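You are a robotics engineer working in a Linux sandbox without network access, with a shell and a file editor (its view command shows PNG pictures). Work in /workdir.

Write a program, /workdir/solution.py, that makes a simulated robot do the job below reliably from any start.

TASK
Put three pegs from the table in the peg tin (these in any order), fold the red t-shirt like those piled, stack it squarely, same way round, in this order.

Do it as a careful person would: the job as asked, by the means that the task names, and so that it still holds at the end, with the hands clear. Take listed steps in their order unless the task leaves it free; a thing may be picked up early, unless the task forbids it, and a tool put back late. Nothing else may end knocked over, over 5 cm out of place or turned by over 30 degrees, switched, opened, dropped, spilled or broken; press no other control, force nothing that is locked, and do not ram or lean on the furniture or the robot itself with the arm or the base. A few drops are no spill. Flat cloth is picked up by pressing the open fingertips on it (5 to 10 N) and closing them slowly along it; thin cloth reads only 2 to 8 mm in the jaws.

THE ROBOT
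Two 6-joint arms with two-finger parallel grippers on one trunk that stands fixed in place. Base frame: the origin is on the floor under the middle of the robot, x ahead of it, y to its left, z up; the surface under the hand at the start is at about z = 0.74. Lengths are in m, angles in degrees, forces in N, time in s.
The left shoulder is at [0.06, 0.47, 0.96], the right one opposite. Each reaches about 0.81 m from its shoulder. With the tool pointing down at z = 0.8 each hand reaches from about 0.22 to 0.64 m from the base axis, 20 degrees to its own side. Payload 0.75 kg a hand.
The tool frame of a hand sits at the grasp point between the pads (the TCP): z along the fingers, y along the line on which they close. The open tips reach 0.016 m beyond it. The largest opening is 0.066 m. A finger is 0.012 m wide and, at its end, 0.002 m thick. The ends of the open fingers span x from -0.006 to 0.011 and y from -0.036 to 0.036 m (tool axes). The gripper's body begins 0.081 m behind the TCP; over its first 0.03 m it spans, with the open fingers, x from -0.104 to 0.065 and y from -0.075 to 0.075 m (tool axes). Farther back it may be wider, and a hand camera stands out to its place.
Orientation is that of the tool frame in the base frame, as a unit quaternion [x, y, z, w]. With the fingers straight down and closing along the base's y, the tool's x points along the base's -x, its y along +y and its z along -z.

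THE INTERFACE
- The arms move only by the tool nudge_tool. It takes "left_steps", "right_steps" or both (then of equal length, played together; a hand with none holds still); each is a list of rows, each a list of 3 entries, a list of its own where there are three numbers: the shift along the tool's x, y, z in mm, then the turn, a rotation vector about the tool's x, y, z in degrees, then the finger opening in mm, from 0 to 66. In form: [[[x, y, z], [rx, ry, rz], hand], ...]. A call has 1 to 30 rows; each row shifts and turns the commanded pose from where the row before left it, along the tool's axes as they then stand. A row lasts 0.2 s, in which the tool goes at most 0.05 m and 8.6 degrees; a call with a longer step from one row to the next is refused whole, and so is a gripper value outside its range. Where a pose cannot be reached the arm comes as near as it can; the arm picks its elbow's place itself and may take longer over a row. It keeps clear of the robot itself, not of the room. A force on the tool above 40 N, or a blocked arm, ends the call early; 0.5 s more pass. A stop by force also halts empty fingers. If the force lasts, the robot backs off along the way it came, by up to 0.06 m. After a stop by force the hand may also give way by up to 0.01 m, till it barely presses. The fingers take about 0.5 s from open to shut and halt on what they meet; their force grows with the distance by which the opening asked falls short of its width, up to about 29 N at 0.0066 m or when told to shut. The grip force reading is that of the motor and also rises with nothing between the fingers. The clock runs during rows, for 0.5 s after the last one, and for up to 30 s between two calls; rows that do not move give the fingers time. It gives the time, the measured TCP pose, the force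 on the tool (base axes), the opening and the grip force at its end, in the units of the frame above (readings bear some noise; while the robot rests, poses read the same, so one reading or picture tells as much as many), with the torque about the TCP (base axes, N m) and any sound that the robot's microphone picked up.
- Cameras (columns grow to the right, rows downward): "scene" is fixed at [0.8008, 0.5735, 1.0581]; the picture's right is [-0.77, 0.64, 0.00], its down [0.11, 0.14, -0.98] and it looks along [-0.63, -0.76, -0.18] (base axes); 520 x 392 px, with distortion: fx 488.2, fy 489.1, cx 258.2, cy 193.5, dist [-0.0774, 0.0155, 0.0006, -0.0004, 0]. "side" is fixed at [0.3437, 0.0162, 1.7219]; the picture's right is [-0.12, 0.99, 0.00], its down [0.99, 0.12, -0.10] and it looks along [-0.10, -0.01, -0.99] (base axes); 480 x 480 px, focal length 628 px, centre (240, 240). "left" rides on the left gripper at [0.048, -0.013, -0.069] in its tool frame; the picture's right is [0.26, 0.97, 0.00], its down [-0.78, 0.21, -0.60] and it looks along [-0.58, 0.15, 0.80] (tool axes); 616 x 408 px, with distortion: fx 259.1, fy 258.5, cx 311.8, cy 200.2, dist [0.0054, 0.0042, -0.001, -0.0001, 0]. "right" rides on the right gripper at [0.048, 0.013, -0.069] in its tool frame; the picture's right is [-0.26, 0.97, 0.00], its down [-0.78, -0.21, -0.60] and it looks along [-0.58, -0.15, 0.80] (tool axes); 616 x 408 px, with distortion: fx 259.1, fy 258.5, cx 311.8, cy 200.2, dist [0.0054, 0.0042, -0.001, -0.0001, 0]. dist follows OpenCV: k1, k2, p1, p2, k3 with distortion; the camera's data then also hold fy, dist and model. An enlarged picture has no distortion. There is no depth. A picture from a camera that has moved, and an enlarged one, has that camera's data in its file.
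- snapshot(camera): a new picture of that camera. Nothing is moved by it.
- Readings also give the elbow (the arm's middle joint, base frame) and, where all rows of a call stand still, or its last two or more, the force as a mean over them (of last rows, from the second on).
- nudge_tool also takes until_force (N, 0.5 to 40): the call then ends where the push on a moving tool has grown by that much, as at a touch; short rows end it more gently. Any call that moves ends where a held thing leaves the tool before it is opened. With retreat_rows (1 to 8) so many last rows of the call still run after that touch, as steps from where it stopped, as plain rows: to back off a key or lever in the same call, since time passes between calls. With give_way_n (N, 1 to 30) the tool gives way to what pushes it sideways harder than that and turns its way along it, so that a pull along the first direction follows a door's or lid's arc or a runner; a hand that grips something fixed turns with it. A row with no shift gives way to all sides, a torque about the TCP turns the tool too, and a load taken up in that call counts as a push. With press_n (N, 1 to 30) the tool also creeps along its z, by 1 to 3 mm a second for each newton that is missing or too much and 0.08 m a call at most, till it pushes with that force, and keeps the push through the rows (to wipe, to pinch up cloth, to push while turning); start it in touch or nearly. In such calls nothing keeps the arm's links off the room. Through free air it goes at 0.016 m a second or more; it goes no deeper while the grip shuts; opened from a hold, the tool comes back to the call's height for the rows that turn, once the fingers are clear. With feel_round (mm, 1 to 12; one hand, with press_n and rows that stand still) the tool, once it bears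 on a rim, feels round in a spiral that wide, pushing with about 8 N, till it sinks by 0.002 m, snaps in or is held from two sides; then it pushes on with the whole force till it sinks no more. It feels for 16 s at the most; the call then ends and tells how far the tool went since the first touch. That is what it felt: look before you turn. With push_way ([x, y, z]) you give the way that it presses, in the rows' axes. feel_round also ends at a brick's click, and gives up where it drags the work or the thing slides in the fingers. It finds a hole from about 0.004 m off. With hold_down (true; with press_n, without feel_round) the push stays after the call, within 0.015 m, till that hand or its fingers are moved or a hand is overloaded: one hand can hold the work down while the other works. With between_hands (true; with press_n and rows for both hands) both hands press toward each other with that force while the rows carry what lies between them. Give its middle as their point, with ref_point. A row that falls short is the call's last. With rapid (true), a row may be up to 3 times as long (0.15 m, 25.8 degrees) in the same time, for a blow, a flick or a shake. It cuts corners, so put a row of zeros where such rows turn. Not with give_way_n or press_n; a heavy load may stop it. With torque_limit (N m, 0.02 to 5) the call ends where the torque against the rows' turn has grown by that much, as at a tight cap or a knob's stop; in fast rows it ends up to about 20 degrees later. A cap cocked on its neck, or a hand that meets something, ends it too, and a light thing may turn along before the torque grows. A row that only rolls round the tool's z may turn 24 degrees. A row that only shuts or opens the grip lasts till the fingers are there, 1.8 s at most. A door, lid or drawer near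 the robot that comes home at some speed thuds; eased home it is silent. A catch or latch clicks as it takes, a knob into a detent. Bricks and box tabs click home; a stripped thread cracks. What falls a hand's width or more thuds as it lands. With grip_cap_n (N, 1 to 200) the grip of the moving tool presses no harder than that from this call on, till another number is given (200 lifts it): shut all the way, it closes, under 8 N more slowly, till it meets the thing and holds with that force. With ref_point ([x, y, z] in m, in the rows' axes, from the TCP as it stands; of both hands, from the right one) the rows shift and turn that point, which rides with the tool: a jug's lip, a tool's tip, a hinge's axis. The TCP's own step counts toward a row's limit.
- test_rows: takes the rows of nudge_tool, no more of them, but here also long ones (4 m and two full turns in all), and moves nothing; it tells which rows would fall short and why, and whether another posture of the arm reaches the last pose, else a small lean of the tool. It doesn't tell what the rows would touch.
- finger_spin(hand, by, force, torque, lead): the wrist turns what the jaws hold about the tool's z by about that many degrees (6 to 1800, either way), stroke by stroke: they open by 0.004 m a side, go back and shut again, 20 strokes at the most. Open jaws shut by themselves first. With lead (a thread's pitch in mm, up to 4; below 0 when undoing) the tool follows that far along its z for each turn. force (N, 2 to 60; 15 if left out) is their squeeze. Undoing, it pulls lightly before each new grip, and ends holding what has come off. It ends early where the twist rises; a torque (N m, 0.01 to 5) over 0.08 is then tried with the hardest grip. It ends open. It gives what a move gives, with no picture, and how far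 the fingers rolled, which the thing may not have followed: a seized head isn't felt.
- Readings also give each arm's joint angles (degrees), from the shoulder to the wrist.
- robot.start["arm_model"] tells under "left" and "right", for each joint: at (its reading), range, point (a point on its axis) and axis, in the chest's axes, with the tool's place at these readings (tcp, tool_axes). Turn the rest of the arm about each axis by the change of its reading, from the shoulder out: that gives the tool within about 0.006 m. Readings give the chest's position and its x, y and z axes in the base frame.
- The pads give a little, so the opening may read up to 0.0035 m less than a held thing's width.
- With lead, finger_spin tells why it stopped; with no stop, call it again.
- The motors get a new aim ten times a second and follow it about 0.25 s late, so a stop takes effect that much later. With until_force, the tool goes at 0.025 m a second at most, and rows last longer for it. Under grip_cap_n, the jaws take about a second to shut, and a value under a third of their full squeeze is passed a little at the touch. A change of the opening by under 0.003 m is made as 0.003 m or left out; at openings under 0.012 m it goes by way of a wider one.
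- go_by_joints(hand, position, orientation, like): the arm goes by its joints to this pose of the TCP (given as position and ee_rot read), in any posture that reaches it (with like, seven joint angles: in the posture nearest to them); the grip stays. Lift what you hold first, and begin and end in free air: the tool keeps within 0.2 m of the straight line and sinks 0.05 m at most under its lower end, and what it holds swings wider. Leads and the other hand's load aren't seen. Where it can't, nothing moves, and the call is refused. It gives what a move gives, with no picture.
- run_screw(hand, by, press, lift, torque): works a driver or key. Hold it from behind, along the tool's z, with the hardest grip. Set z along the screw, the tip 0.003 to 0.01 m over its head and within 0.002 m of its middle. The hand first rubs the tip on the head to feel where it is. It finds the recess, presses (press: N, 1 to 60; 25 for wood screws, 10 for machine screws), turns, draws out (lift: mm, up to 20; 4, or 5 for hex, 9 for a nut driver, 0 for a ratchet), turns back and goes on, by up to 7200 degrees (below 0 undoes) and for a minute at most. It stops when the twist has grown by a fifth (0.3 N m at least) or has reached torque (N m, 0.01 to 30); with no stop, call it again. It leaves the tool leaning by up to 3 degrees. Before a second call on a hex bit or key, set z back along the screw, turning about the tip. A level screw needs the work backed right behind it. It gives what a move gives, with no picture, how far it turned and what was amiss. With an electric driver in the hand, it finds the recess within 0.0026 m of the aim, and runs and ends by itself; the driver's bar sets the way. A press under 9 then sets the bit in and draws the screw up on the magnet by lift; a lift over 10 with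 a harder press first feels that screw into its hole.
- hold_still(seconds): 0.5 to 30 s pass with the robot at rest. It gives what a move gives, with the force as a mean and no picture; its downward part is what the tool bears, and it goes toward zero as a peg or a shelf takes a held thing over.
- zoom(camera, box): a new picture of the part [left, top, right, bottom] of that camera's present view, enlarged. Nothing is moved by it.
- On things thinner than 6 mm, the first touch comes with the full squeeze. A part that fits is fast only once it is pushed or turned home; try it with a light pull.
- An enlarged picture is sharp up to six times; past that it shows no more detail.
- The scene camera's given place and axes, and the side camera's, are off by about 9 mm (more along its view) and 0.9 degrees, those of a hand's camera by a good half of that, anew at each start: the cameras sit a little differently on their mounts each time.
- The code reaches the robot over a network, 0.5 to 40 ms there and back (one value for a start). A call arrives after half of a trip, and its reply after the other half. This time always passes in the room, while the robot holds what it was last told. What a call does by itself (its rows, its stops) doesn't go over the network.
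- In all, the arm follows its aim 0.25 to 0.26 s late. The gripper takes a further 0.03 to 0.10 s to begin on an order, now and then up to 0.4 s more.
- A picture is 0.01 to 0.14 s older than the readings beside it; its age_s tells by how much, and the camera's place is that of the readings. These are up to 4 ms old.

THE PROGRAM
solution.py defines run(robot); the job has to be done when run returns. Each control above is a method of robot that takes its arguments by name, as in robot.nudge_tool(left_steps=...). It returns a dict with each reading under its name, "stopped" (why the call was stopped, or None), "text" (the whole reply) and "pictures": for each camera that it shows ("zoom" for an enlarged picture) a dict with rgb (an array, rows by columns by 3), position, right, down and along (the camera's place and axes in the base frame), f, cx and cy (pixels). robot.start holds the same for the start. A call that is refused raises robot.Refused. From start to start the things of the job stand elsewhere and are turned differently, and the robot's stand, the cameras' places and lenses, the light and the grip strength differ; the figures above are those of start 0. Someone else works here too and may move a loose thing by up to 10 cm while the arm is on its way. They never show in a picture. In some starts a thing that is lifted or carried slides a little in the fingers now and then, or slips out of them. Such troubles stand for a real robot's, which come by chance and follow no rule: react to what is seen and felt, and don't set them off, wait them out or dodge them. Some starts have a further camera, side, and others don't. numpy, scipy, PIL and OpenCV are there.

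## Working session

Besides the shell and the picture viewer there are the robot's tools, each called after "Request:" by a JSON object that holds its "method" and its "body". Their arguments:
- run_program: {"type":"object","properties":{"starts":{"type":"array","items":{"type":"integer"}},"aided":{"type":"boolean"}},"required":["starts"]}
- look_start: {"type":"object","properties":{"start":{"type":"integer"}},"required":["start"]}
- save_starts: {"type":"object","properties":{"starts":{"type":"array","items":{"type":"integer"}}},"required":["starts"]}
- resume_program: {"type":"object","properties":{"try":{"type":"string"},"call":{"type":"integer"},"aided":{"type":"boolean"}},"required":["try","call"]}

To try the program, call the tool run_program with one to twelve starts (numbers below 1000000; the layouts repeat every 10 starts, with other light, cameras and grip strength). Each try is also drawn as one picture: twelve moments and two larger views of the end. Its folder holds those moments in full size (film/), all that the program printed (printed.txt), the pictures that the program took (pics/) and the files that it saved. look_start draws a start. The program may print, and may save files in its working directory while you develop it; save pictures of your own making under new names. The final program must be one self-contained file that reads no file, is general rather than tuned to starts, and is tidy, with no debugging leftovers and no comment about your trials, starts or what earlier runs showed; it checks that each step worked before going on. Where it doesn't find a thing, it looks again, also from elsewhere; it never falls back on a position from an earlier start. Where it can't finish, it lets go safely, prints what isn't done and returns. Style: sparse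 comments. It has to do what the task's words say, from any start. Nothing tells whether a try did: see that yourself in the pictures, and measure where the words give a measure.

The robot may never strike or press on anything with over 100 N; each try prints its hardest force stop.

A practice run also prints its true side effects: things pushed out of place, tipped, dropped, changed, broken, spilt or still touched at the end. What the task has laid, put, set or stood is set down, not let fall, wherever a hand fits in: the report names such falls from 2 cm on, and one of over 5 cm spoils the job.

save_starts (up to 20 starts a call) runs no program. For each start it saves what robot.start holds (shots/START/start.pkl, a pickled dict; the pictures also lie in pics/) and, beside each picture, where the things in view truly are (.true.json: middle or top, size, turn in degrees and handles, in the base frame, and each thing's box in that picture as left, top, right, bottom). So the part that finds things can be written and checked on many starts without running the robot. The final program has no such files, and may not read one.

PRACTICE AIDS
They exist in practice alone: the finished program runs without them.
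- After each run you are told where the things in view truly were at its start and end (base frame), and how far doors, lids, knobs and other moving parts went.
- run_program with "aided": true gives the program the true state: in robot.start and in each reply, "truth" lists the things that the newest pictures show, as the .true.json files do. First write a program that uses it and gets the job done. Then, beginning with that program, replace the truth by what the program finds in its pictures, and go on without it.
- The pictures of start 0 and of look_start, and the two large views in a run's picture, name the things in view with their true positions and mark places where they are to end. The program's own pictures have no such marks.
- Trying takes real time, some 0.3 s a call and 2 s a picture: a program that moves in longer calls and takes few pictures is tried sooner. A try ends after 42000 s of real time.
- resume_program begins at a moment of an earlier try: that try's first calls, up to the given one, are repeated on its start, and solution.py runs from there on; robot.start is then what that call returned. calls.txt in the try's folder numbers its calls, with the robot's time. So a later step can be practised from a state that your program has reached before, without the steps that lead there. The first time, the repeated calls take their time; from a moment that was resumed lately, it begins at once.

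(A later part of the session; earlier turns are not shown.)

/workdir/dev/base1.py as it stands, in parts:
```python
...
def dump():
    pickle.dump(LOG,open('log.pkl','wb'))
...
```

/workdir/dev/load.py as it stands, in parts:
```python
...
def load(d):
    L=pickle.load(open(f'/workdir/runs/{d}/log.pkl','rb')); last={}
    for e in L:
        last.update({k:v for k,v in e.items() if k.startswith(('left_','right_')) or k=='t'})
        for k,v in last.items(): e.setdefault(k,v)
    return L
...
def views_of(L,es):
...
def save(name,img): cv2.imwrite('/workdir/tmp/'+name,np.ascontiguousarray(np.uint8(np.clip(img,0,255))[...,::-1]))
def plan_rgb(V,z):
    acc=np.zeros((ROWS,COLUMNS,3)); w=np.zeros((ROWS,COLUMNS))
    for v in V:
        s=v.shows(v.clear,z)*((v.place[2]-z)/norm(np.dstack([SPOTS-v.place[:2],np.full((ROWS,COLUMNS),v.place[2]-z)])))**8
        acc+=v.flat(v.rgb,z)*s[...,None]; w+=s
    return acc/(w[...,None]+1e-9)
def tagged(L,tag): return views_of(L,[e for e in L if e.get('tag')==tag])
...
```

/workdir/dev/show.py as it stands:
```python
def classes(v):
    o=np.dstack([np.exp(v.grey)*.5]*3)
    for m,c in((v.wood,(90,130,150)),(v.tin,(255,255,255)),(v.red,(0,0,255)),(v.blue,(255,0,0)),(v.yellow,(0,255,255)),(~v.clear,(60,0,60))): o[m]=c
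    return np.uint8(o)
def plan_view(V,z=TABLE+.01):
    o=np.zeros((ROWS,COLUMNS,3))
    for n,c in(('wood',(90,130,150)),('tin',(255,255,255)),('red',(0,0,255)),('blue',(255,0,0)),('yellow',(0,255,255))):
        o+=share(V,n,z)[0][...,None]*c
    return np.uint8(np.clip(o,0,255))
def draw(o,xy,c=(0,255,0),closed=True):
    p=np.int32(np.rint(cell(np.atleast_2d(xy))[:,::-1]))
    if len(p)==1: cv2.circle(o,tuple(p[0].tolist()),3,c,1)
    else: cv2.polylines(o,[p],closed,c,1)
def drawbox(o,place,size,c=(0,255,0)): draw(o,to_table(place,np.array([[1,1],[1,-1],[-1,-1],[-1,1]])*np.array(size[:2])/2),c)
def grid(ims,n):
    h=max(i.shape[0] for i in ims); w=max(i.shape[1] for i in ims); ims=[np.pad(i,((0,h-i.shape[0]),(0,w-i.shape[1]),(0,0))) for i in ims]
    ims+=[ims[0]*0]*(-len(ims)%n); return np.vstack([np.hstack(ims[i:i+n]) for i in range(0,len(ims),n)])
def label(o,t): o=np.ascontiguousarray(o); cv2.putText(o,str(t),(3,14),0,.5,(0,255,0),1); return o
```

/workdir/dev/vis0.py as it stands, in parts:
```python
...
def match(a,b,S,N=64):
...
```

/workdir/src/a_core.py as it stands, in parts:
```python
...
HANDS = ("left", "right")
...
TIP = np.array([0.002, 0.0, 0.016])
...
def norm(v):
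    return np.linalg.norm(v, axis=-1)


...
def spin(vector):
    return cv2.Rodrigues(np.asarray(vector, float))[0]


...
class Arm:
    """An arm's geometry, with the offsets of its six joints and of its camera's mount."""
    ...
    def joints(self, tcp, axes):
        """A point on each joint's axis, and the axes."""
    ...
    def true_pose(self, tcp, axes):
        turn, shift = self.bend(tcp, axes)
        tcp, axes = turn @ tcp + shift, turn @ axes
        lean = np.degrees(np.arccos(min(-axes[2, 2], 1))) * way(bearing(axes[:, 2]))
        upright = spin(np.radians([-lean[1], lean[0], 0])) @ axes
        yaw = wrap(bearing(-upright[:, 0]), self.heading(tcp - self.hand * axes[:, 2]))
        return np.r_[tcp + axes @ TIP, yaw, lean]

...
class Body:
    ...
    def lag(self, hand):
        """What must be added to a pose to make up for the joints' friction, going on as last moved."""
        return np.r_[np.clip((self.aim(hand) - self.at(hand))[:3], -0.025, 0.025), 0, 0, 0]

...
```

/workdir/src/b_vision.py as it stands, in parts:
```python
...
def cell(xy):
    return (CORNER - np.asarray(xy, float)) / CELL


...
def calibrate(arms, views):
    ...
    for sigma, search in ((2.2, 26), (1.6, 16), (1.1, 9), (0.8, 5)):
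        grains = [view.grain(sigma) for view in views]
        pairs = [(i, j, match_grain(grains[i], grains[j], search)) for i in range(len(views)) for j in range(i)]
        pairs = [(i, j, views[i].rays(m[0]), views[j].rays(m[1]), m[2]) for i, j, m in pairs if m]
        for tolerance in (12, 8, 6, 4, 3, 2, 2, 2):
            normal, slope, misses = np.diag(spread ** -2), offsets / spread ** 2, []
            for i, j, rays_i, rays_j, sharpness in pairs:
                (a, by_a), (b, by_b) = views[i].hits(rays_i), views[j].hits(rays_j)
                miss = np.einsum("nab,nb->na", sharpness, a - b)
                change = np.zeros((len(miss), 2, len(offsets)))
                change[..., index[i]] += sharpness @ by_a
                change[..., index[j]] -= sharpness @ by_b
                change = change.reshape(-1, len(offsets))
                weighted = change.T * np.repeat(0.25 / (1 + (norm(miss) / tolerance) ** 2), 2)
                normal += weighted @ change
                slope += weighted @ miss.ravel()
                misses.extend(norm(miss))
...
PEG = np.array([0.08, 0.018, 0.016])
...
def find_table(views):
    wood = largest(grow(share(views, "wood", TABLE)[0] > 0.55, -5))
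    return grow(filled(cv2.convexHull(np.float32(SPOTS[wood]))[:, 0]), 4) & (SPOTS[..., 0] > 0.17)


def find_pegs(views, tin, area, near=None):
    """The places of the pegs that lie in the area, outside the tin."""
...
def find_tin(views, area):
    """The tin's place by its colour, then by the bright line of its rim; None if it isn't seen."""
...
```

```bash
cd /workdir; for s in 0 2 4 6 9; do echo == $s; grep -E "^(PILE|PUSH|there|back|tin|stowed|pile)|TRUE|FAILED|REFUSED" runs/010_start$s/log.txt | cut -c1-170; done
```

```text
== 0
pile [ 0.382 -0.444  3.094] 0.22 0.182 0.778 tin [ 4.88000e-01 -1.08000e-01  1.47985e+02] pegs [  0.391  -0.248 167.825] [ 0.375 -0.153 86.302] [ 0.296 -0.149 75.525] [ 0
stowed True
   TRUE [ 0.38  -0.444  0.771  1.   ] [ 0.38  -0.453  0.75  -2.   ]
PILE [ 0.381 -0.443  2.961] goal [ 0.365 -0.23   8.   ] miss 15.287
PUSH right [ 0.365 -0.23   8.001] [ 0.389 -0.565  0.749 92.961 -1.136 21.971] [ 0.381 -0.329  0.749 98.002 -3.063 21.786]
   TRUE [ 0.367 -0.234  0.771 11.   ] [ 0.369 -0.233  0.75   8.   ]
PILE [ 0.368 -0.233 11.31 ] goal [ 0.365 -0.23   8.   ] miss 0.662
there True
PILE [ 0.368 -0.233 11.31 ] goal [ 0.382 -0.444  3.094] miss 15.145
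PUSH right [ 0.382 -0.444  3.095] [  0.355  -0.111   0.749 -78.69    4.315 -21.573] [  0.388  -0.344   0.749 -86.904   1.188 -21.968]
   TRUE [ 0.387 -0.437  0.771  0.   ] [ 0.388 -0.44   0.75  -1.   ]
PILE [ 0.388 -0.436  0.   ] goal [ 0.382 -0.444  3.094] miss 0.747
back True
tin True
   TRUE [ 0.387 -0.437  0.771  0.   ] [ 0.388 -0.44   0.75  -1.   ]
== 2
pile [ 0.382 -0.49  27.699] 0.222 0.186 0.778 tin [ 0.677 -0.173 -2.217] pegs [ 0.338 -0.269 14.96 ] [  0.334  -0.181 117.171] [  0.272  -0.189 105.435]
stowed True
   TRUE [ 0.374 -0.487  0.771 27.   ] [ 0.377 -0.499  0.75  24.   ]
PILE [ 0.381 -0.489 28.611] goal [ 0.365 -0.23   8.   ] miss 18.541
PUSH right [ 0.365 -0.23   8.001] [  0.408  -0.616   0.749 118.611 -10.535  19.314] [ 0.342 -0.336  0.749 98.002 -3.063 21.786]
   TRUE [ 0.308 -0.241  0.771 12.   ] [ 0.31  -0.239  0.75  10.   ]
PILE [ 0.316 -0.242 12.995] goal [ 0.365 -0.23   8.   ] miss 3.583
PUSH right [ 0.345 -0.29   0.001] [  0.287  -0.122   0.749 -77.005   4.947 -21.437] [ 3.4300e-01 -1.8800e-01  7.4900e-01 -8.9998e+01  1.0000e-03 -2.2000e+01]
   TRUE [ 0.32  -0.281  0.771 -2.   ] [ 0.319 -0.284  0.75  -3.   ]
PILE [ 0.327 -0.282 -0.754] goal [ 0.365 -0.23   8.   ] miss 4.639
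PUSH right [ 0.353 -0.208  5.083] [ 0.3   -0.406  0.749 89.246  0.289 21.998] [ 0.338 -0.312  0.749 95.084 -1.949 21.913]
   TRUE [ 0.321 -0.216  0.771  7.   ] [ 0.322 -0.211  0.75   6.   ]
PILE [ 0.329 -0.218  7.829] goal [ 0.365 -0.23   8.   ] miss 2.752
PUSH right [ 0.365 -0.27  11.001] [  0.259  -0.102   0.749 -82.171   2.997 -21.795] [  0.294  -0.18    0.749 -78.998   4.199 -21.596]
#136 slide_pile<experiment rows 2 t 178.1 real 627 FAILED None 
   TRUE [ 0.34  -0.281  0.771  9.   ] [ 0.342 -0.278  0.75   8.   ]
PILE [ 0.348 -0.282  9.462] goal [ 0.365 -0.23   8.   ] miss 3.929
PUSH right [ 0.358 -0.23   8.001] [ 0.33  -0.411  0.749 99.462 -3.617 21.701] [ 0.334 -0.336  0.749 98.002 -3.063 21.786]
   TRUE [ 0.336 -0.236  0.771 11.   ] [ 0.338 -0.232  0.75  10.   ]
PILE [ 0.344 -0.237 11.31 ] goal [ 0.365 -0.23   8.   ] miss 1.557
PUSH right [ 0.358 -0.272  9.104] [  0.311  -0.117   0.749 -78.69    4.315 -21.573] [  0.333  -0.173   0.749 -80.895   3.481 -21.723]
   TRUE [ 0.343 -0.268  0.771  7.   ] [ 0.345 -0.265  0.75   7.   ]
there False
PILE [ 0.35  -0.269  7.595] goal [ 0.382 -0.49  27.699] miss 15.906
PUSH right [ 0.382 -0.49  27.7  ] [  0.335  -0.146   0.749 -82.405   2.908 -21.807] [  0.336  -0.399   0.749 -62.299  10.227 -19.478]
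   TRUE [ 0.395 -0.463  0.771 29.   ] [ 0.395 -0.466  0.75  28.   ]
PILE [ 0.403 -0.466 29.745] goal [ 0.382 -0.49  27.699] miss 2.235
PUSH right [ 0.382 -0.49  27.7  ] [   0.51    -0.369    0.749 -150.255  -19.101  -10.915] [   0.474   -0.407    0.749 -152.299  -19.478  -10.227]
   TRUE [ 0.374 -0.48   0.771 26.   ] [ 0.375 -0.482  0.75  25.   ]
PILE [ 0.38  -0.483 26.565] goal [ 0.382 -0.49  27.699] miss 0.498
back True
tin True
   TRUE [ 0.374 -0.48   0.771 26.   ] [ 0.375 -0.482  0.75  25.   ]
== 4
pile [  0.484  -0.377 -11.56 ] 0.222 0.182 0.778 tin [ 0.721 -0.215 -2.297] pegs [ 0.348 -0.197  4.241] [  0.331  -0.123 111.786] [ 0.277 -0.195 90.085] [ 0.208 -0.314 70
stowed True
   TRUE [  0.49   -0.375   0.771 -13.   ] [  0.486  -0.385   0.75  -16.   ]
PILE [  0.48   -0.377 -11.535] goal [ 0.365 -0.23   8.   ] miss 13.374
PUSH right [  0.48   -0.297 -26.535] [ 0.456 -0.497  0.749 78.465  4.399 21.556] [ 0.436 -0.387  0.749 63.466  9.828 19.683]
   TRUE [  0.513  -0.307   0.771 -23.   ] [  0.507  -0.308   0.75  -25.   ]
PILE [  0.503  -0.308 -20.695] goal [ 0.365 -0.23   8.   ] miss 11.361
PUSH right [  0.483  -0.368 -20.695] [   0.543   -0.193    0.749 -110.695   -3.534   -9.355] [   0.515   -0.273    0.749 -110.694   -3.534   -9.355]
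   TRUE [  0.499  -0.373   0.771 -23.   ] [  0.498  -0.367   0.75  -24.   ]
PILE [  0.49   -0.375 -22.457] goal [ 0.365 -0.23   8.   ] miss 13.677
PUSH right [  0.497  -0.32  -37.304] [ 0.436 -0.485  0.749 67.543  8.404 20.332] [ 0.43  -0.395  0.749 52.697 13.333 17.5  ]
   TRUE [  0.517  -0.338   0.771 -37.   ] [  0.515  -0.334   0.75  -36.   ]
PILE [  0.507  -0.34  -34.875] goal [ 0.365 -0.23   8.   ] miss 12.828
there False
PILE [  0.507  -0.34  -34.875] goal [  0.484  -0.377 -11.56 ] miss 4.663
PUSH right [  0.547  -0.38  -19.875] [  0.385  -0.266   0.749 -34.875  18.049 -12.579] [  0.431  -0.348   0.749 -19.874  20.69   -7.479]
   TRUE [  0.558  -0.367   0.771 -26.   ] [  0.556  -0.363   0.75  -26.   ]
PILE [  0.548  -0.37  -24.829] goal [  0.484  -0.377 -11.56 ] miss 4.607
back False
tin True
   TRUE [  0.558  -0.367   0.771 -26.   ] [  0.556  -0.363   0.75  -26.   ]
== 6
pile [ 0.465 -0.546 11.575] 0.224 0.185 0.778 tin [ 6.1600e-01 -9.1000e-02  9.3673e+01] pegs [ 0.331 -0.363 18.635] [ 0.323 -0.238 58.117] [  0.397  -0.242 110.746] [ 0.2
stowed False
   TRUE [ 0.462 -0.544  0.771  9.   ] [ 0.464 -0.546  0.75   6.   ]
PILE [ 0.463 -0.544 12.529] goal [ 0.365 -0.23   8.   ] miss 23.496
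PUSH right [ 0.365 -0.23   8.001] [  0.499  -0.662   0.749 102.529  -4.772  21.476] [ 0.388 -0.329  0.749 98.002 -3.063 21.786]
   TRUE [ 0.402 -0.235  0.771 10.   ] [ 0.404 -0.233  0.75   7.   ]
PILE [ 0.403 -0.235 11.31 ] goal [ 0.365 -0.23   8.   ] miss 2.729
PUSH right [ 0.403 -0.215  8.31 ] [  0.388  -0.364   0.749 101.31   -4.315  21.573] [ 0.378 -0.321  0.749 98.311 -3.18  21.769]
   TRUE [ 0.401 -0.222  0.771 10.   ] [ 0.403 -0.219  0.75   7.   ]
PILE [ 0.401 -0.223 11.535] goal [ 0.365 -0.23   8.   ] miss 2.639
there False
PILE [ 0.401 -0.223 11.535] goal [ 0.465 -0.546 11.575] miss 23.559
PUSH right [ 0.465 -0.546 11.576] [  0.377  -0.102   0.749 -78.465   4.399 -21.556] [  0.445  -0.447   0.749 -78.423   4.415 -21.552]
   TRUE [ 0.467 -0.54   0.771 10.   ] [ 0.47  -0.536  0.75   8.   ]
PILE [ 0.468 -0.539 12.265] goal [ 0.465 -0.546 11.575] miss 0.553
back True
tin True
   TRUE [ 0.467 -0.54   0.771 10.   ] [ 0.47  -0.536  0.75   8.   ]
== 9
pile [ 0.38  -0.34  17.879] 0.219 0.183 0.782 tin [ 6.61000e-01 -1.05000e-01  1.70894e+02] pegs [ 0.289 -0.196 -1.929] [ 0.263 -0.113 89.983] [ 3.2700e-01 -8.5000e-02  1.
stowed True
   TRUE [ 0.383 -0.341  0.771 16.   ] [ 0.385 -0.344  0.75  14.   ]
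PILE [ 0.377 -0.339 16.26 ] goal [ 0.365 -0.23   8.   ] miss 7.823
PUSH right [ 0.365 -0.23   8.001] [  0.391  -0.462   0.749 106.26   -6.16   21.12 ] [ 0.358 -0.332  0.749 98.002 -3.063 21.786]
   TRUE [ 0.364 -0.232  0.771 11.   ] [ 0.366 -0.233  0.75   9.   ]
PILE [ 0.359 -0.232 12.381] goal [ 0.365 -0.23   8.   ] miss 0.876
there True
PILE [ 0.359 -0.232 12.381] goal [ 0.38  -0.34  17.879] miss 7.864
PUSH right [ 0.38 -0.34 17.88] [  0.331  -0.113   0.749 -77.619   4.717 -21.488] [  0.348  -0.245   0.749 -72.119   6.755 -20.937]
   TRUE [ 0.39  -0.332  0.771 15.   ] [ 0.392 -0.331  0.75  14.   ]
PILE [ 0.384 -0.331 15.781] goal [ 0.38  -0.34  17.879] miss 0.733
back True
tin True
   TRUE [ 0.39  -0.332  0.771 15.   ] [ 0.392 -0.331  0.75  14.   ]
```

```bash
cd /workdir; grep -E "^#" runs/009_start5/log.txt | awk '{for(i=1;i<=NF;i++){if($i=="t")t=$(i+1); if($i=="real")r=$(i+1)}; if(r!=""){printf "%s %s dt %.1f real %d rate %.0f\n",$1,$2,t-pt,r-pr,(r-pr)/(t-pt+0.001); pt=t; pr=r}; r=""}' | sed -n '48,130p' | column -c 200; for s in 0 2 4 6 9; do grep "^pile" runs/010_start$s/log.txt | sed 's/.*pegs//'; done
```

```text
 [  0.391  -0.248 167.825] [ 0.375 -0.153 86.302] [ 0.296 -0.149 75.525] [ 0.205 -0.331 51.813] [ 0.204 -0.279 75.978] [ 0.205 -0.413 59.798]
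 [ 0.338 -0.269 14.96 ] [  0.334  -0.181 117.171] [  0.272  -0.189 105.435]
 [ 0.348 -0.197  4.241] [  0.331  -0.123 111.786] [ 0.277 -0.195 90.085] [ 0.208 -0.314 70.231] [  0.191  -0.406 123.704]
 [ 0.331 -0.363 18.635] [ 0.323 -0.238 58.117] [  0.397  -0.242 110.746] [ 0.215 -0.305 90.023]
 [ 0.289 -0.196 -1.929] [ 0.263 -0.113 89.983] [ 3.2700e-01 -8.5000e-02  1.0575e+02]bash: column: command not found
```

```bash
cd /workdir; cat > tmp/v1.py <<'E'
exec(open('/workdir/dev/load.py').read())
ims=[]
for s in (0,4,6):
    L=load(f'010_start{s}')
    es=[e for e in L if e['call']=='snapshot' and 'survey' in e['who']]
    off=[e for e in L if 'seek_tin' in e['who'] or 'look_from' in e['who']][0]['offsets']
    for e in es: e['offsets']=off
    V=views_of(L,es)
    o=np.uint8(plan_rgb(V,.748).clip(0,255)); t=find_table(V)
    c,_=cv2.findContours(np.uint8(t),0,1); cv2.drawContours(o,c,-1,(255,255,0),1)
    tin=find_tin(V,t)
    for p in find_pegs(V,tin,t): drawbox(o,p,PEG)
    ims.append(label(o,s))
save('a.png',grid(ims,2))
E
python tmp/v1.py
```

```text
(no output)
```

View /workdir/tmp/a.png

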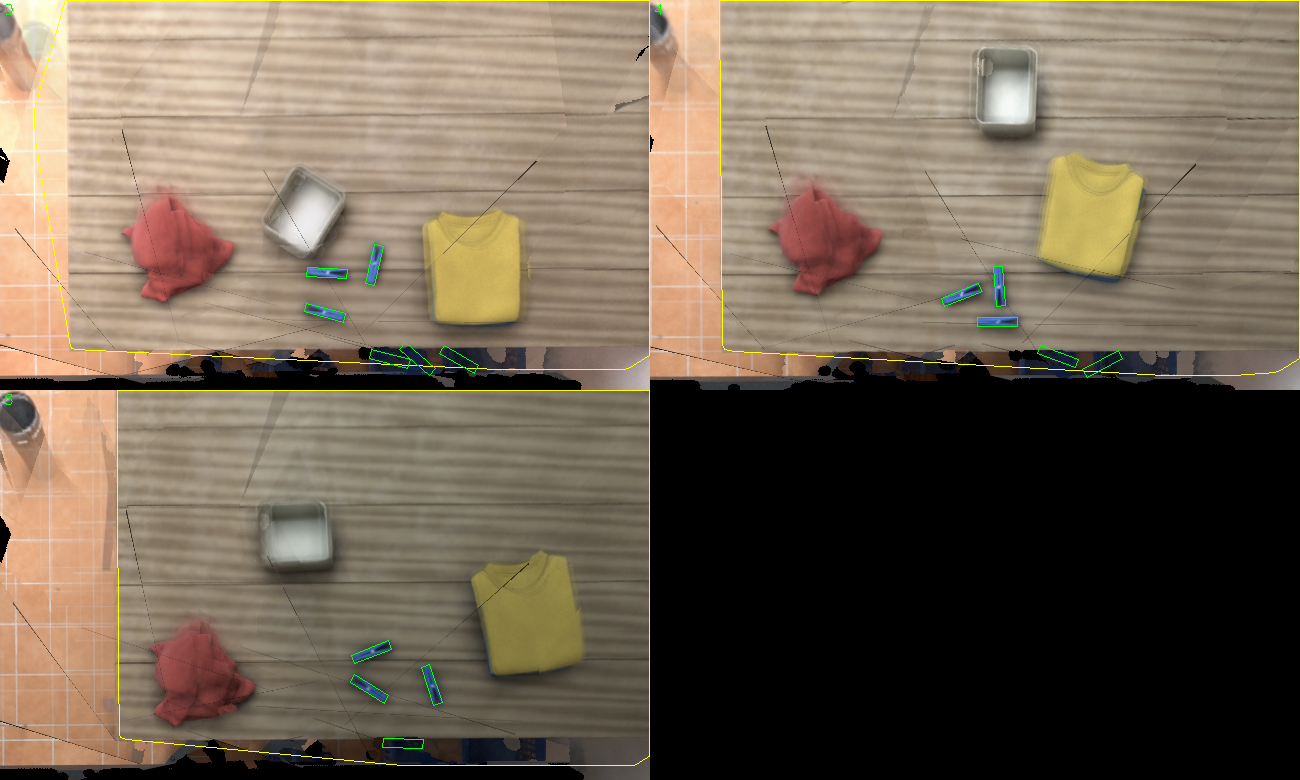

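```bash
cd /workdir; cat > dev/rate.py <<'E'
import re,sys
pt=pr=0; out=[]
for l in open(f'/workdir/runs/{sys.argv[1]}/log.txt'):
    m=re.match(r'#(\d+) (\S+) rows \d+ t ([\d.]+) real (\d+)',l)
    if m:
        t,r=float(m[3]),int(m[4])
        if t>float(sys.argv[2]): out.append(f"{m[2].split('<')[0]}:{t-pt:.1f}s/{(r-pr)/(t-pt+1e-3):.0f}")
        pt,pr=t,r
print(' '.join(out))
E
python dev/rate.py 009_start5 85
```

```text
look_from:3.1s/4 slide_tin:2.4s/4 slide_tin:1.9s/4 slide_tin:1.8s/3 slide_tin:3.5s/4 slide_tin:1.8s/3 look_from:2.5s/3 look_from:2.8s/4 look_from:2.9s/3 look_from:2.0s/5 pinch:2.9s/3 pinch:1.4s/18 pinch:7.3s/44 spread:3.9s/33 spread:5.5s/29 put_down:0.9s/33 let_go:7.5s/25 look_from:1.9s/3 look_from:1.5s/5 pinch:3.2s/4 pinch:1.5s/16 pinch:3.0s/27 spread:3.9s/27 spread:5.4s/26 put_down:1.0s/24 let_go:3.0s/24 look_from:1.9s/4 look_from:1.4s/4 pinch:3.9s/5 pinch:1.4s/23 pinch:1.7s/32 fold:2.7s/26 put_down:0.7s/33 let_go:2.5s/28 look_from:2.6s/11 look_from:1.4s/5 pinch:3.0s/5 pinch:1.3s/27 pinch:2.3s/34 fold:2.1s/35 put_down:0.8s/32 let_go:6.7s/35 look_from:2.4s/25 look_from:1.4s/8 pinch:4.2s/21 pinch:1.5s/97 pinch:2.2s/124 fold:3.4s/113 put_down:0.7s/146 let_go:11.5s/96 look_from:3.2s/12 look_from:1.4s/4 stack:1.6s/5 pinch:3.5s/2 pinch:1.3s/13 pinch:1.7s/19 pinch:1.7s/22 stack:3.0s/25 stack:5.5s/24 stack:3.0s/27 put_down:1.8s/28 let_go:2.2s/23 look_from:3.2s/6 look_from:2.1s/3 look_from:2.2s/4
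```

```bash
cd /workdir; cat > tmp/v2.py <<'E'
exec(open('/workdir/dev/load.py').read())
for s in (5,2,7,0):
    L=load(f'009_start{s}'); pt=0
    for i,e in enumerate(L):
        if e['call']=='nudge_tool' and ('let_go' in e['who'] or 'pinch' in e['who']):
            n=len(next(iter(e['kw'].values())))
            ex=e['t']-L[i-1]['t']-.5-.2*n
            if ex>1.0: print(s,e['n'],e['who'],n,'extra %.1f'%ex,[(h[0],[round(r[2]) for r in e['kw'][h+'_steps']],L[i-1][h+'_gripper_width'],e[h+'_gripper_width'],L[i-1][h+'_force'][2]) for h in HANDS if h+'_steps' in e['kw']], e['text'][:80].split('\n')[0])
E
python tmp/v2.py | cut -c1-330
```

```text
5 87 note<pinch 6 extra 5.6 [('l', [34, 22, 11, 0, 0, 0], 0.0449, 0.0039, 21.6), ('r', [34, 22, 11, 0, 0, 0], 0.0449, 0.0055, 10.8)] t: 118.8
5 93 note<let_go 7 extra 5.6 [('l', [12, 24, 24, 24, 24, 24, 24], 0.0031, 0.0242, 2.3), ('r', [12, 24, 24, 24, 24, 24, 24], 0.0051, 0.0238, 2.8)] t: 136.6
5 104 note<pinch 6 extra 1.3 [('l', [34, 22, 11, 0, 0, 0], 0.0445, 0.0031, 18.3), ('r', [34, 22, 11, 0, 0, 0], 0.0449, 0.0047, 18.3)] t: 147.7
5 110 note<let_go 7 extra 1.1 [('l', [12, 24, 24, 24, 24, 24, 24], 0.0031, 0.0242, 2.2), ('r', [12, 24, 24, 24, 24, 24, 24], 0.0043, 0.0242, 2.3)] t: 161.0
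5 138 note<let_go 7 extra 4.8 [('l', [12, 24, 24, 24, 24, 24, 24], 0.0039, 0.0242, 1.9), ('r', [12, 24, 24, 24, 24, 24, 24], 0.0043, 0.0242, -0.4)] t: 197.4
5 152 note<let_go 7 extra 9.6 [('l', [12, 24, 24, 24, 24, 24, 24], 0.0062, 0.0246, 3.5), ('r', [12, 24, 24, 24, 24, 24, 24], 0.0066, 0.0238, 3.1)] t: 224.7
2 110 note<pinch 6 extra 1.4 [('l', [34, 22, 11, 0, 0, 0], 0.0448, 0.0024, 26.8), ('r', [34, 22, 11, 0, 0, 0], 0.0448, 0.0064, 16.9)] t: 144.6
2 147 note<let_go 7 extra 9.6 [('l', [12, 24, 24, 24, 24, 24, 24], 0.0032, 0.024, 2.3), ('r', [12, 24, 24, 24, 24, 24, 24], 0.0036, 0.0236, 3.0)] t: 202.9
2 173 note<let_go 7 extra 4.8 [('l', [40, 40, 40, 40, 40, 40, 40], 0.0392, 0.0392, 0.1), ('r', [20, 40, 40, 40, 40, 40, 40], 0.0204, 0.0404, 2.9)] t: 232.5
7 100 note<pinch 6 extra 5.6 [('l', [34, 22, 11, 0, 0, 0], 0.0432, 0.0048, 26.4), ('r', [34, 22, 11, 0, 0, 0], 0.0445, 0.0075, 18.8)] t: 143.5
7 106 note<let_go 7 extra 6.4 [('l', [12, 24, 24, 24, 24, 24, 24], 0.0044, 0.0245, 3.6), ('r', [12, 24, 24, 24, 24, 24, 24], 0.0065, 0.0245, 2.0)] t: 162.6
7 117 note<pinch 6 extra 10.0 [('r', [32, 21, 10, 0, 0, 0], 0.0418, 0.0041, 16.1)] t: 182.2
7 137 note<pinch 6 extra 5.8 [('l', [32, 21, 10, 0, 0, 0], 0.0411, 0.0041, 14.0)] t: 214.8
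7 143 note<pinch 6 extra 1.2 [('l', [32, 21, 10, 0, 0, 0], 0.0415, 0.0034, 17.7)] t: 228.5
7 146 note<let_go 7 extra 9.7 [('l', [12, 24, 24, 24, 24, 24, 24], 0.0034, 0.0241, 4.4)] t: 242.8
7 163 note<let_go 7 extra 9.7 [('l', [12, 24, 24, 24, 24, 24, 24], 0.0027, 0.0238, 3.8), ('r', [12, 24, 24, 24, 24, 24, 24], 0.0034, 0.0241, 3.2)] t: 276.4
7 192 note<let_go 7 extra 5.0 [('r', [12, 24, 24, 24, 24, 24, 24], 0.0034, 0.0245, 2.0)] t: 311.9
0 87 note<pinch 6 extra 5.8 [('l', [34, 22, 11, 0, 0, 0], 0.0452, 0.0042, 20.6), ('r', [34, 22, 11, 0, 0, 0], 0.0448, 0.006, 12.8)] t: 123.1
0 93 note<let_go 7 extra 4.8 [('l', [12, 24, 24, 24, 24, 24, 24], 0.0042, 0.0122, 2.1), ('r', [12, 24, 24, 24, 24, 24, 24], 0.0042, 0.0124, 2.1)] t: 140.2
0 107 note<let_go 7 extra 6.0 [('l', [12, 24, 24, 24, 24, 24, 24], 0.0044, 0.0244, 1.9), ('r', [12, 24, 24, 24, 24, 24, 24], 0.0024, 0.0244, 5.1)] t: 162.7
0 121 note<let_go 7 extra 11.0 [('l', [12, 24, 24, 24, 24, 24, 24], 0.0024, 0.0244, 2.0), ('r', [12, 24, 24, 24, 24, 24, 24], 0.007, 0.0244, 1.6)] t: 188.6
0 138 note<let_go 7 extra 1.2 [('l', [12, 24, 24, 24, 24, 24, 24], 0.004, 0.024, 2.6), ('r', [12, 24, 24, 24, 24, 24, 24], 0.0038, 0.0238, 2.7)] t: 210.8
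```

```bash
cd /workdir; cat > tmp/v2.py <<'E'
exec(open('/workdir/dev/load.py').read())
import collections
C=collections.defaultdict(list)
for d in glob.glob('runs/009_start*')+glob.glob('runs/010_start*'):
    L=load(d[5:])
    for i,e in enumerate(L):
        if e['call']=='nudge_tool':
            hs=[h for h in HANDS if h+'_steps' in e['kw']]; R=e['kw'][hs[-1]+'_steps']; n=len(R)
            ex=e['t']-L[i-1]['t']-.5-.2*n
            w=[round(L[i-1][hs[-1]+'_gripper_width']*1e3)]+[round(r[2]) for r in R]
            kind='same' if max(w[1:])==min(w[1:]) and (abs(w[0]-w[1])<3 or w[1]==0 and w[0]<16) else 'open' if w[-1]>w[0] else 'shut'
            C[(e['who'].split('<')[1],kind)].append(round(ex,1))
for k,v in sorted(C.items()):
    v=np.array(v); print(k,len(v),'median',np.median(v),'>2s:',sorted(v[v>2].tolist())[:25])
L=load('009_start5'); print([e['text'] for e in L if e['n']==152][0][:900]); print([e['kw'] for e in L if e['n']==152][0]['right_steps'])
E
python tmp/v2.py | cut -c1-900
```

```text
('experiment', 'shut') 12 median 0.5 >2s: []
('fold', 'same') 30 median 0.1 >2s: []
('let_go', 'open') 58 median 1.1 >2s: [4.8, 4.8, 4.8, 4.8, 5.0, 5.0, 5.1, 5.1, 5.2, 5.2, 5.6, 5.6, 6.0, 6.0, 6.3, 6.4, 9.6, 9.6, 9.6, 9.7, 9.7, 9.7, 10.2, 11.0]
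('let_go', 'same') 4 median 0.05 >2s: []
('let_go', 'shut') 4 median 0.0 >2s: []
('look_from', 'open') 108 median 0.1 >2s: []
('look_from', 'same') 262 median 0.3 >2s: [13.4, 14.5, 14.6, 14.9, 16.0, 16.2, 16.6, 17.3, 17.5, 17.5, 17.5, 17.5, 17.7, 18.6, 18.6, 18.7, 19.1]
('pick_peg', 'open') 38 median 0.3 >2s: []
('pick_peg', 'same') 25 median 0.6 >2s: []
('pick_peg', 'shut') 110 median 0.2 >2s: []
('pinch', 'open') 7 median 0.0 >2s: []
('pinch', 'same') 74 median 0.0 >2s: []
('pinch', 'shut') 113 median 0.3 >2s: [5.0, 5.2, 5.4, 5.4, 5.5, 5.6, 5.6, 5.6, 5.7, 5.8, 5.8, 5.9, 10.0, 10.3, 10.4, 10.7]
('place_peg', 'open') 51 median 0.3 >2s: []
('place_peg', 'same') 153 median 0.1 >2s: []
('put_down', 'same') 54 median 0.05 >2s: []
('slide_pile', 'same') 114 median 0.0 >2s: []
('slide_tin', 'open') 32 median 0.3 >2s: []
('slide_tin', 'same') 64 median 0.2 >2s: []
('slide_tin', 'shut') 64 median 0.3 >2s: []
('spread', 'same') 30 median 0.1 >2s: []
('spread', 'shut') 1 median 0.1 >2s: []
('stack', 'same') 36 median 0.2 >2s: []
('survey', 'open') 12 median 0.4 >2s: []
('survey', 'same') 90 median 0.2 >2s: []
t: 224.7
left_position: [0.5654, 0.0551, 0.8312]
left_ee_rot: [0.674, 0.692, -0.172, 0.193]
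left_force: [11.8, -6.9, -2.7]
left_ft_torque: [-0.1, -0.07, -0.03]
left_gripper_width: 0.0246
left_finger_force: 0.1
left_joint angles: [32.3, 62.2, 0.0, 36.1, 26.2, 65.3, -63.9]
left_elbow: [0.3079, 0.313, 1.0471]
right_position: [0.5774, -0.0629, 0.8276]
right_ee_rot: [-0.675, 0.692, 0.166, 0.195]
right_force: [2.3, 1.4, -3.7]
right_ft_torque: [0.05, -0.07, 0.07]
right_gripper_width: 0.0238
right_finger_force: 0.0
right_joint angles: [31.3, 64.5, 0.0, 31.9, 25.5, 66.9, -64.0]
right_elbow: [0.313, -0.316, 1.0349]
left joints allow a turn about the tool's z of: [110.0, -240.0]
right joints allow a turn about the tool's z of: [230.0, -110.0]
chest position: [0.0, 0.0, 0.96]
chest axes: [[1.0, 0.0, 0.0], [0.0, 1.0, 0.0], [0.0, 0.0, 1.0]]
[[[-0.0006574625721125009, 0.00031586829558945495, -1.3319631407906163e-09], [-9.060739316568738e-05, -0.00018859609193736554, -0.0004177471352420676], 12.0], [[0.0, 0.0, 0.0], [-2.6647388018311667e-17, -1.1037216402861516e-16, -1.6218084862950635e-16], 24.0], [[0.0, 0.0, 0.0], [-2.6647388018311667e-17, -1.1037216402861516e-16, -1.6218084862950635e-16], 24.0], [[-5.581949921747569, -7.244409696647533, -11.022878665607909], [1.473812902291911, -1.2717551608777191, -0.34905463426288286], 24.0], [[-5.772980597244024, -7.558445069870815, -10.68508011024787], [1.4719438471231745, -1.2753136028994327, -0.3462969118312512], 24.0], [[-11.374765918434543, -1.5416454874819172, -19.391692038620445], [0.0157152056267164, -0.017108805758577206, 0.038141757517992134], 24.0], [[-11.392934170383032, -1.5436425234170068, -19.38802293001447], [0.01707585285584607, -0.020475525368631065, 0.0453712103611632
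```

```bash
cd /workdir; cat > tmp/v3.py <<'E'
exec(open('/workdir/dev/load.py').read())
ims=[]
for s in (7,0,11,5):
    L=load(f'009_start{s}')
    # grips and releases of side folds
    ev=[]
    for i,e in enumerate(L):
        if e['call']=='nudge_tool' and ('pinch' in e['who'] or 'put_down' in e['who']):
            for h in HANDS:
                if h+'_steps' in e['kw'] and e[h+'_gripper_width']<.01:
                    a=Arm(h,L[0]); a.offsets=e['offsets'][h]
                    ev.append((i,h,'pinch' in e['who'],a.true_pose(np.array(e[h+'_position']),Rotation.from_quat(e[h+'_ee_rot']).as_matrix())))
    tags=[t for t in ('spread2','spread') if any(e.get('tag')==t for e in L)][:1]+['side1','side2']
    idx=[[i for i,e in enumerate(L) if e.get('tag')==t][0] for t in tags]+[10**6]
    for k,t in enumerate(tags):
        o=np.uint8(plan_rgb(tagged(L,t),.746).clip(0,255)); o=cv2.resize(o,None,fx=1.7,fy=1.7,interpolation=cv2.INTER_CUBIC)
        for i,h,g,p in ev:
            if k<2 and idx[k]<i<idx[k+1]:
                c=np.int32(cell(p[:2])[::-1]*1.7); cv2.circle(o,tuple(c.tolist()),4,(0,255,0) if g else (0,0,255),2)
        a,b=(cell([.72,.26])*1.7).astype(int),(cell([.2,-.26])*1.7).astype(int)
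        ims.append(label(o[a[0]:b[0],a[1]:b[1]],f'{s} {t}'))
save('a.png',cv2.resize(grid(ims,3),None,fx=.8,fy=.8,interpolation=cv2.INTER_AREA))
E
python tmp/v3.py
```

```text
(no output)
```

View /workdir/tmp/a.png

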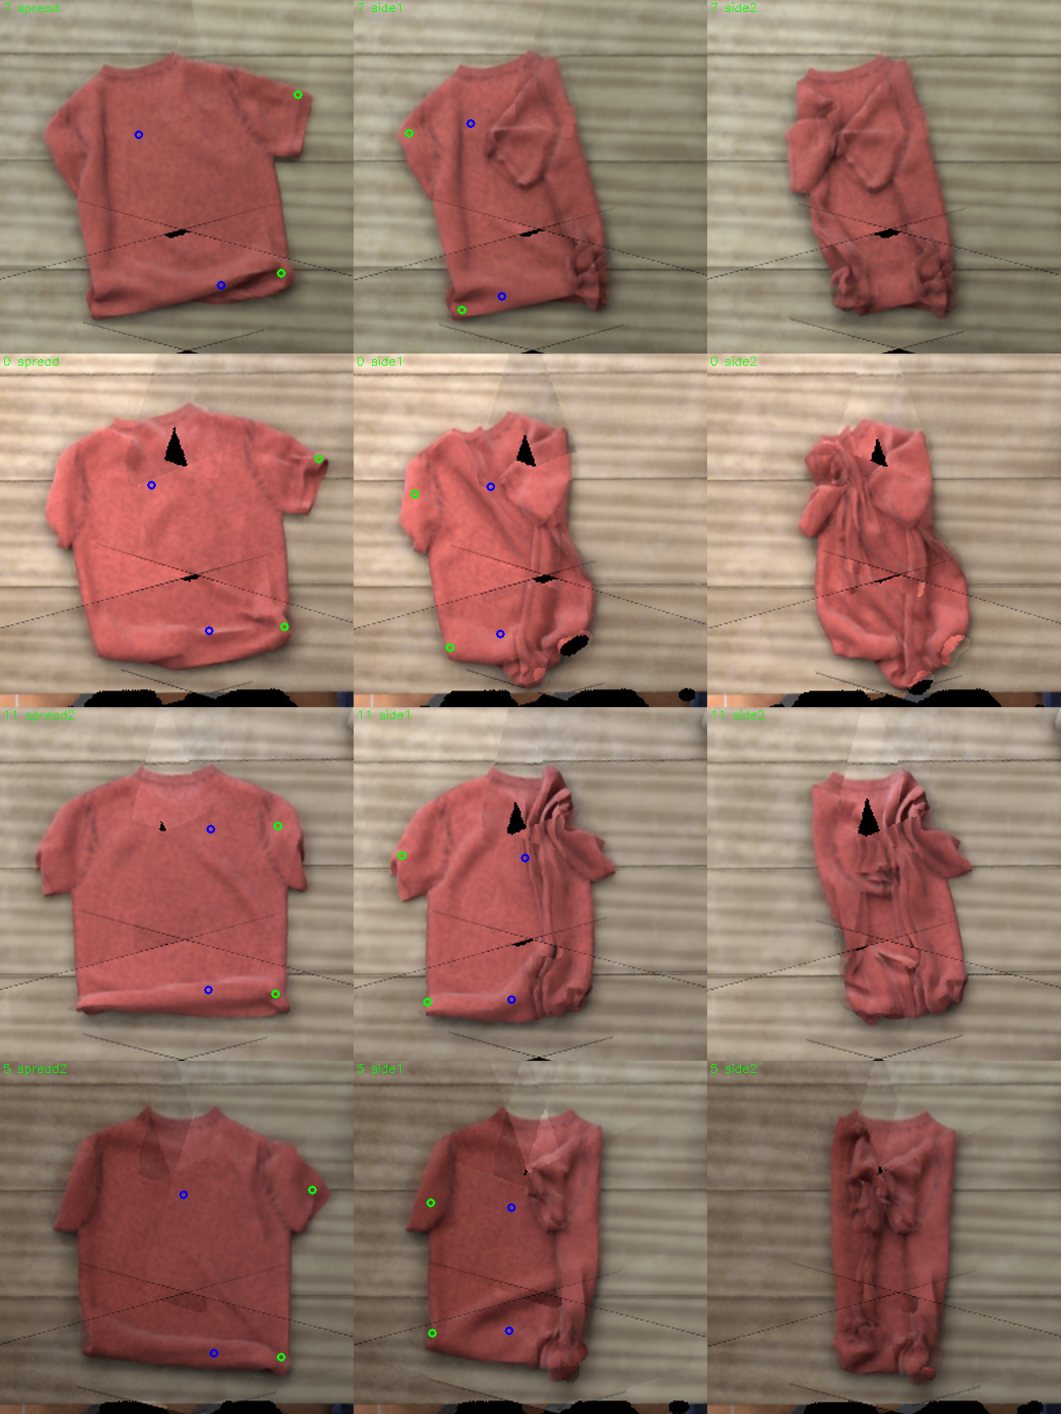

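```bash
cd /workdir; cat > tmp/lag.py <<'E'
exec(open('/workdir/dev/load.py').read())
def jac(a,p,R):
    pts,ax=a.joints(p,R); return np.c_[np.cross(ax,p-pts),ax].T
D=[]
for d in sorted(glob.glob('runs/009_start*')+glob.glob('runs/010_start*')):
    L=load(d[5:])
    for h in HANDS:
        a=Arm(h,L[0]); rd=lambda e:(np.array(e[h+'_position']),Rotation.from_quat(e[h+'_ee_rot']).as_matrix())
        p,R=rd(L[0]); seq=[]
        for e in L:
            if e['call']!='nudge_tool' or h+'_steps' not in e['kw']: continue
            dq=[]
            for s,r,g in e['kw'][h+'_steps']:
                t=np.r_[R@s/1000,R@np.radians(r)]; pm,Rm=p+t[:3]/2,R@spin(np.radians(r)/2)
                dq.append(np.linalg.solve(jac(a,pm,Rm),t)); p=p+t[:3]; R=R@spin(np.radians(r))
            q,Q=rd(e); bad=bool(e['stopped']) or 'out of reach' in e['text'] or norm(p-q)>.06
            if bad: p,R=q,Q; seq.append(None); continue
            J=jac(a,p,R); err=np.linalg.solve(J,np.r_[q-p,Rotation.from_matrix(Q@R.T).as_rotvec()])
            free=(q+Q@TIP)[2]>.785 and 'slide' not in e['who']
            seq.append(dict(dq=np.array(dq),err=err,J=J,free=free,p=p,R=R,who=e['who'],pts=a.joints(p,R),ja=e[h+'_joint angles']))
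        D.append((d,h,seq))
pickle.dump(D,open('tmp/lag.pkl','wb'))
W=5; ims=[]
for j in range(6):
    o=np.full((300,400,3),255,np.uint8); cv2.line(o,(200,0),(200,300),(0,0,0)); cv2.line(o,(0,150),(400,150),(0,0,0))
    for k in range(-3,4): cv2.line(o,(195,150+40*k),(205,150+40*k),(0,0,0))
    for d,h,seq in D:
        s=0
        for m in seq:
            if m is None: s=0; continue
            for x in np.degrees(m['dq'][:,j]): s=np.clip(s+x,-W,W) if x*s>=0 or abs(x)<.05 else x
            if m['free']: cv2.circle(o,(int(200+38*s+np.random.randn()*3),int(150-40*np.degrees(m['err'][j]))),1,(255,0,0) if h=='left' else (0,0,255))
    ims.append(label(o,j))
save('a.png',grid(ims,3))
E
python tmp/lag.py
```

```text
(no output)
```

View /workdir/tmp/a.png

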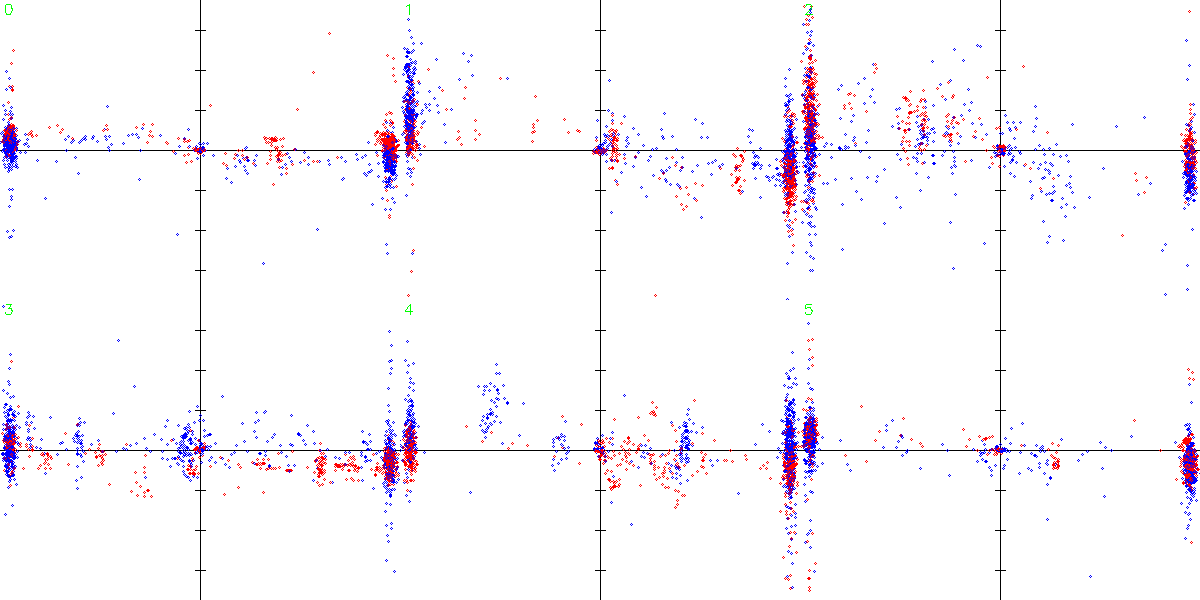

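```bash
cd /workdir; cat > tmp/lag2.py <<'E'
exec(open('/workdir/dev/load.py').read())
D=pickle.load(open('tmp/lag.pkl','rb')); np.set_printoptions(suppress=True,precision=2,linewidth=170)
def feats(m,s,j):
    pts,ax=m['pts']; lever=lambda P: np.cross(P-pts[j],[0,0,-1])@ax[j]
    c=(pts[3]+m['p'])/2
    g={0:0,1:.5*lever(pts[2])+lever(c),2:lever(c)*.7+.3*lever(pts[3])}.get(j,lever(c))
    return [s,s*abs(g),g,1,np.degrees(m['dq'][-1,j])]
rows=[]
for d,h,seq in D:
    s=np.zeros(6)
    for m in seq:
        if m is None: s[:]=0; continue
        for x in np.degrees(m['dq']): s=np.clip(s+x/np.array([.25,.9,.9,.3,.3,.3]),-1,1)
        if m['free'] and np.linalg.cond(m['J'])<60: rows.append((d,h,m,np.array([feats(m,s[j],j) for j in range(6)])))
X=np.array([r[3] for r in rows]); Y=np.degrees([r[2]['err'] for r in rows]); J=np.array([r[2]['J'] for r in rows]); print(len(X))
def rfit(A,y):
    w=np.ones(len(y))
    for _ in range(15): c=np.linalg.lstsq(A*w[:,None],y*w,rcond=None)[0]; w=1/np.sqrt(1+((y-A@c)/.25)**2)
    return c
def rep(P,t):
    e=np.einsum('nab,nb->na',J,np.radians(Y-P))[:,:3]*1e3; print(t,'p50',np.percentile(abs(e),50,0),'p90',np.percentile(abs(e),90,0))
rep(Y*0,'raw')
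C=np.array([rfit(X[:,j],Y[:,j]) for j in range(6)]); print(C); P=np.einsum('njk,jk->nj',X,C); rep(P,'common')
key=np.array([r[0]+r[1] for r in rows]); P2=P.copy()
for k in sorted(set(key)):
    i=key==k
    if i.sum()<15: continue
    f=[]
    for j in range(3):
        fr=X[i,j,:2]@C[j,:2]; A=np.c_[fr,np.ones(i.sum())]; c=rfit(A,Y[i,j]-P[i,j]); P2[i,j]+=A@c; f+=[1+c[0],c[1]]
    print(k[5:],i.sum(),np.array(f))
rep(P2,'per arm')
E
python tmp/lag2.py
```

```text
1492
raw p50 [1.97 1.75 2.07] p90 [ 5.22  4.65 12.85]
[[-0.21 -0.    0.    0.06  0.04]
 [-0.3  -0.68  2.49 -1.09 -0.01]
 [-0.41 -0.04  0.35 -0.03 -0.02]
 [-0.18  2.31  3.59 -0.13 -0.12]
 [-0.07 -0.41  9.01  0.02 -0.04]
 [-0.28  0.   -0.   -0.01 -0.02]]
common p50 [1.07 1.06 1.25] p90 [3.01 3.22 4.24]
009_start0left 38 [ 1.04  0.21  0.9  -0.1   1.18  0.12]
009_start0right 50 [ 0.95 -0.08  1.02  0.15  1.42 -0.15]
009_start10left 26 [ 1.28  0.05  0.83 -0.4   0.79  0.42]
009_start10right 32 [ 1.12 -0.03  0.97  0.11  1.28 -0.26]
009_start11left 43 [ 0.78  0.18  1.24 -0.24  2.51  0.54]
009_start11right 54 [ 1.43 -0.1   0.8   0.21  0.68 -0.13]
009_start1left 45 [ 0.64  0.02  1.23 -0.03  0.66  0.23]
009_start1right 58 [ 1.43 -0.11  0.87 -0.    0.64  0.48]
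009_start2left 46 [ 0.4   0.04  1.19 -0.48  1.38  0.57]
009_start2right 57 [ 1.43 -0.07  0.92  0.22  0.38 -0.27]
009_start3left 43 [ 1.12  0.07  1.01 -0.21  0.73  0.27]
009_start3right 55 [ 1.12 -0.16  0.89  0.27  0.74 -0.53]
009_start4left 25 [ 0.91 -0.01  1.   -0.11  0.96  0.  ]
009_start4right 31 [ 1.02 -0.12  1.18 -0.05  0.88 -0.05]
009_start5left 43 [ 0.75  0.13  1.11 -0.16  1.    0.28]
009_start5right 53 [ 0.99 -0.15  0.97  0.15  0.82 -0.25]
009_start6left 62 [ 0.76  0.1   0.88 -0.34  0.88  0.42]
009_start6right 68 [ 1.32  0.06  1.03  0.33  0.87 -0.38]
009_start7left 42 [ 1.09  0.01  0.92 -0.33  1.38  0.45]
009_start7right 52 [ 1.05 -0.04  1.    0.14  0.81 -0.19]
009_start8left 46 [ 0.81  0.04  0.82 -0.04  1.49  0.2 ]
009_start8right 57 [ 0.84 -0.08  1.05 -0.01  2.29  0.1 ]
009_start9left 39 [ 1.19  0.16  0.94 -0.23  1.15  0.17]
009_start9right 51 [ 1.39 -0.16  0.86  0.08  1.21 -0.02]
010_start0left 25 [ 0.65  0.19  0.72 -0.15  0.71  0.21]
010_start0right 31 [ 1.07 -0.14  1.15  0.14  0.45 -0.2 ]
010_start2left 38 [ 0.39  0.2   0.97 -0.54  1.33  0.68]
010_start2right 44 [ 1.32 -0.13  0.91  0.29  0.55 -0.04]
010_start4left 29 [ 0.63  0.12  0.97 -0.16  1.17  0.01]
010_start4right 35 [ 1.07 -0.04  0.95 -0.14  0.81 -0.  ]
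010_start6left 56 [ 1.08  0.19  0.73 -0.09  1.42 -0.25]
010_start6right 62 [ 1.18 -0.05  1.05  0.29  0.86 -0.31]
010_start9left 25 [ 0.68  0.07  1.02 -0.14  0.91  0.11]
010_start9right 31 [ 1.2  -0.15  0.93  0.03  0.63 -0.16]
per arm p50 [1.14 1.01 1.29] p90 [3.1  3.13 4.44]
```

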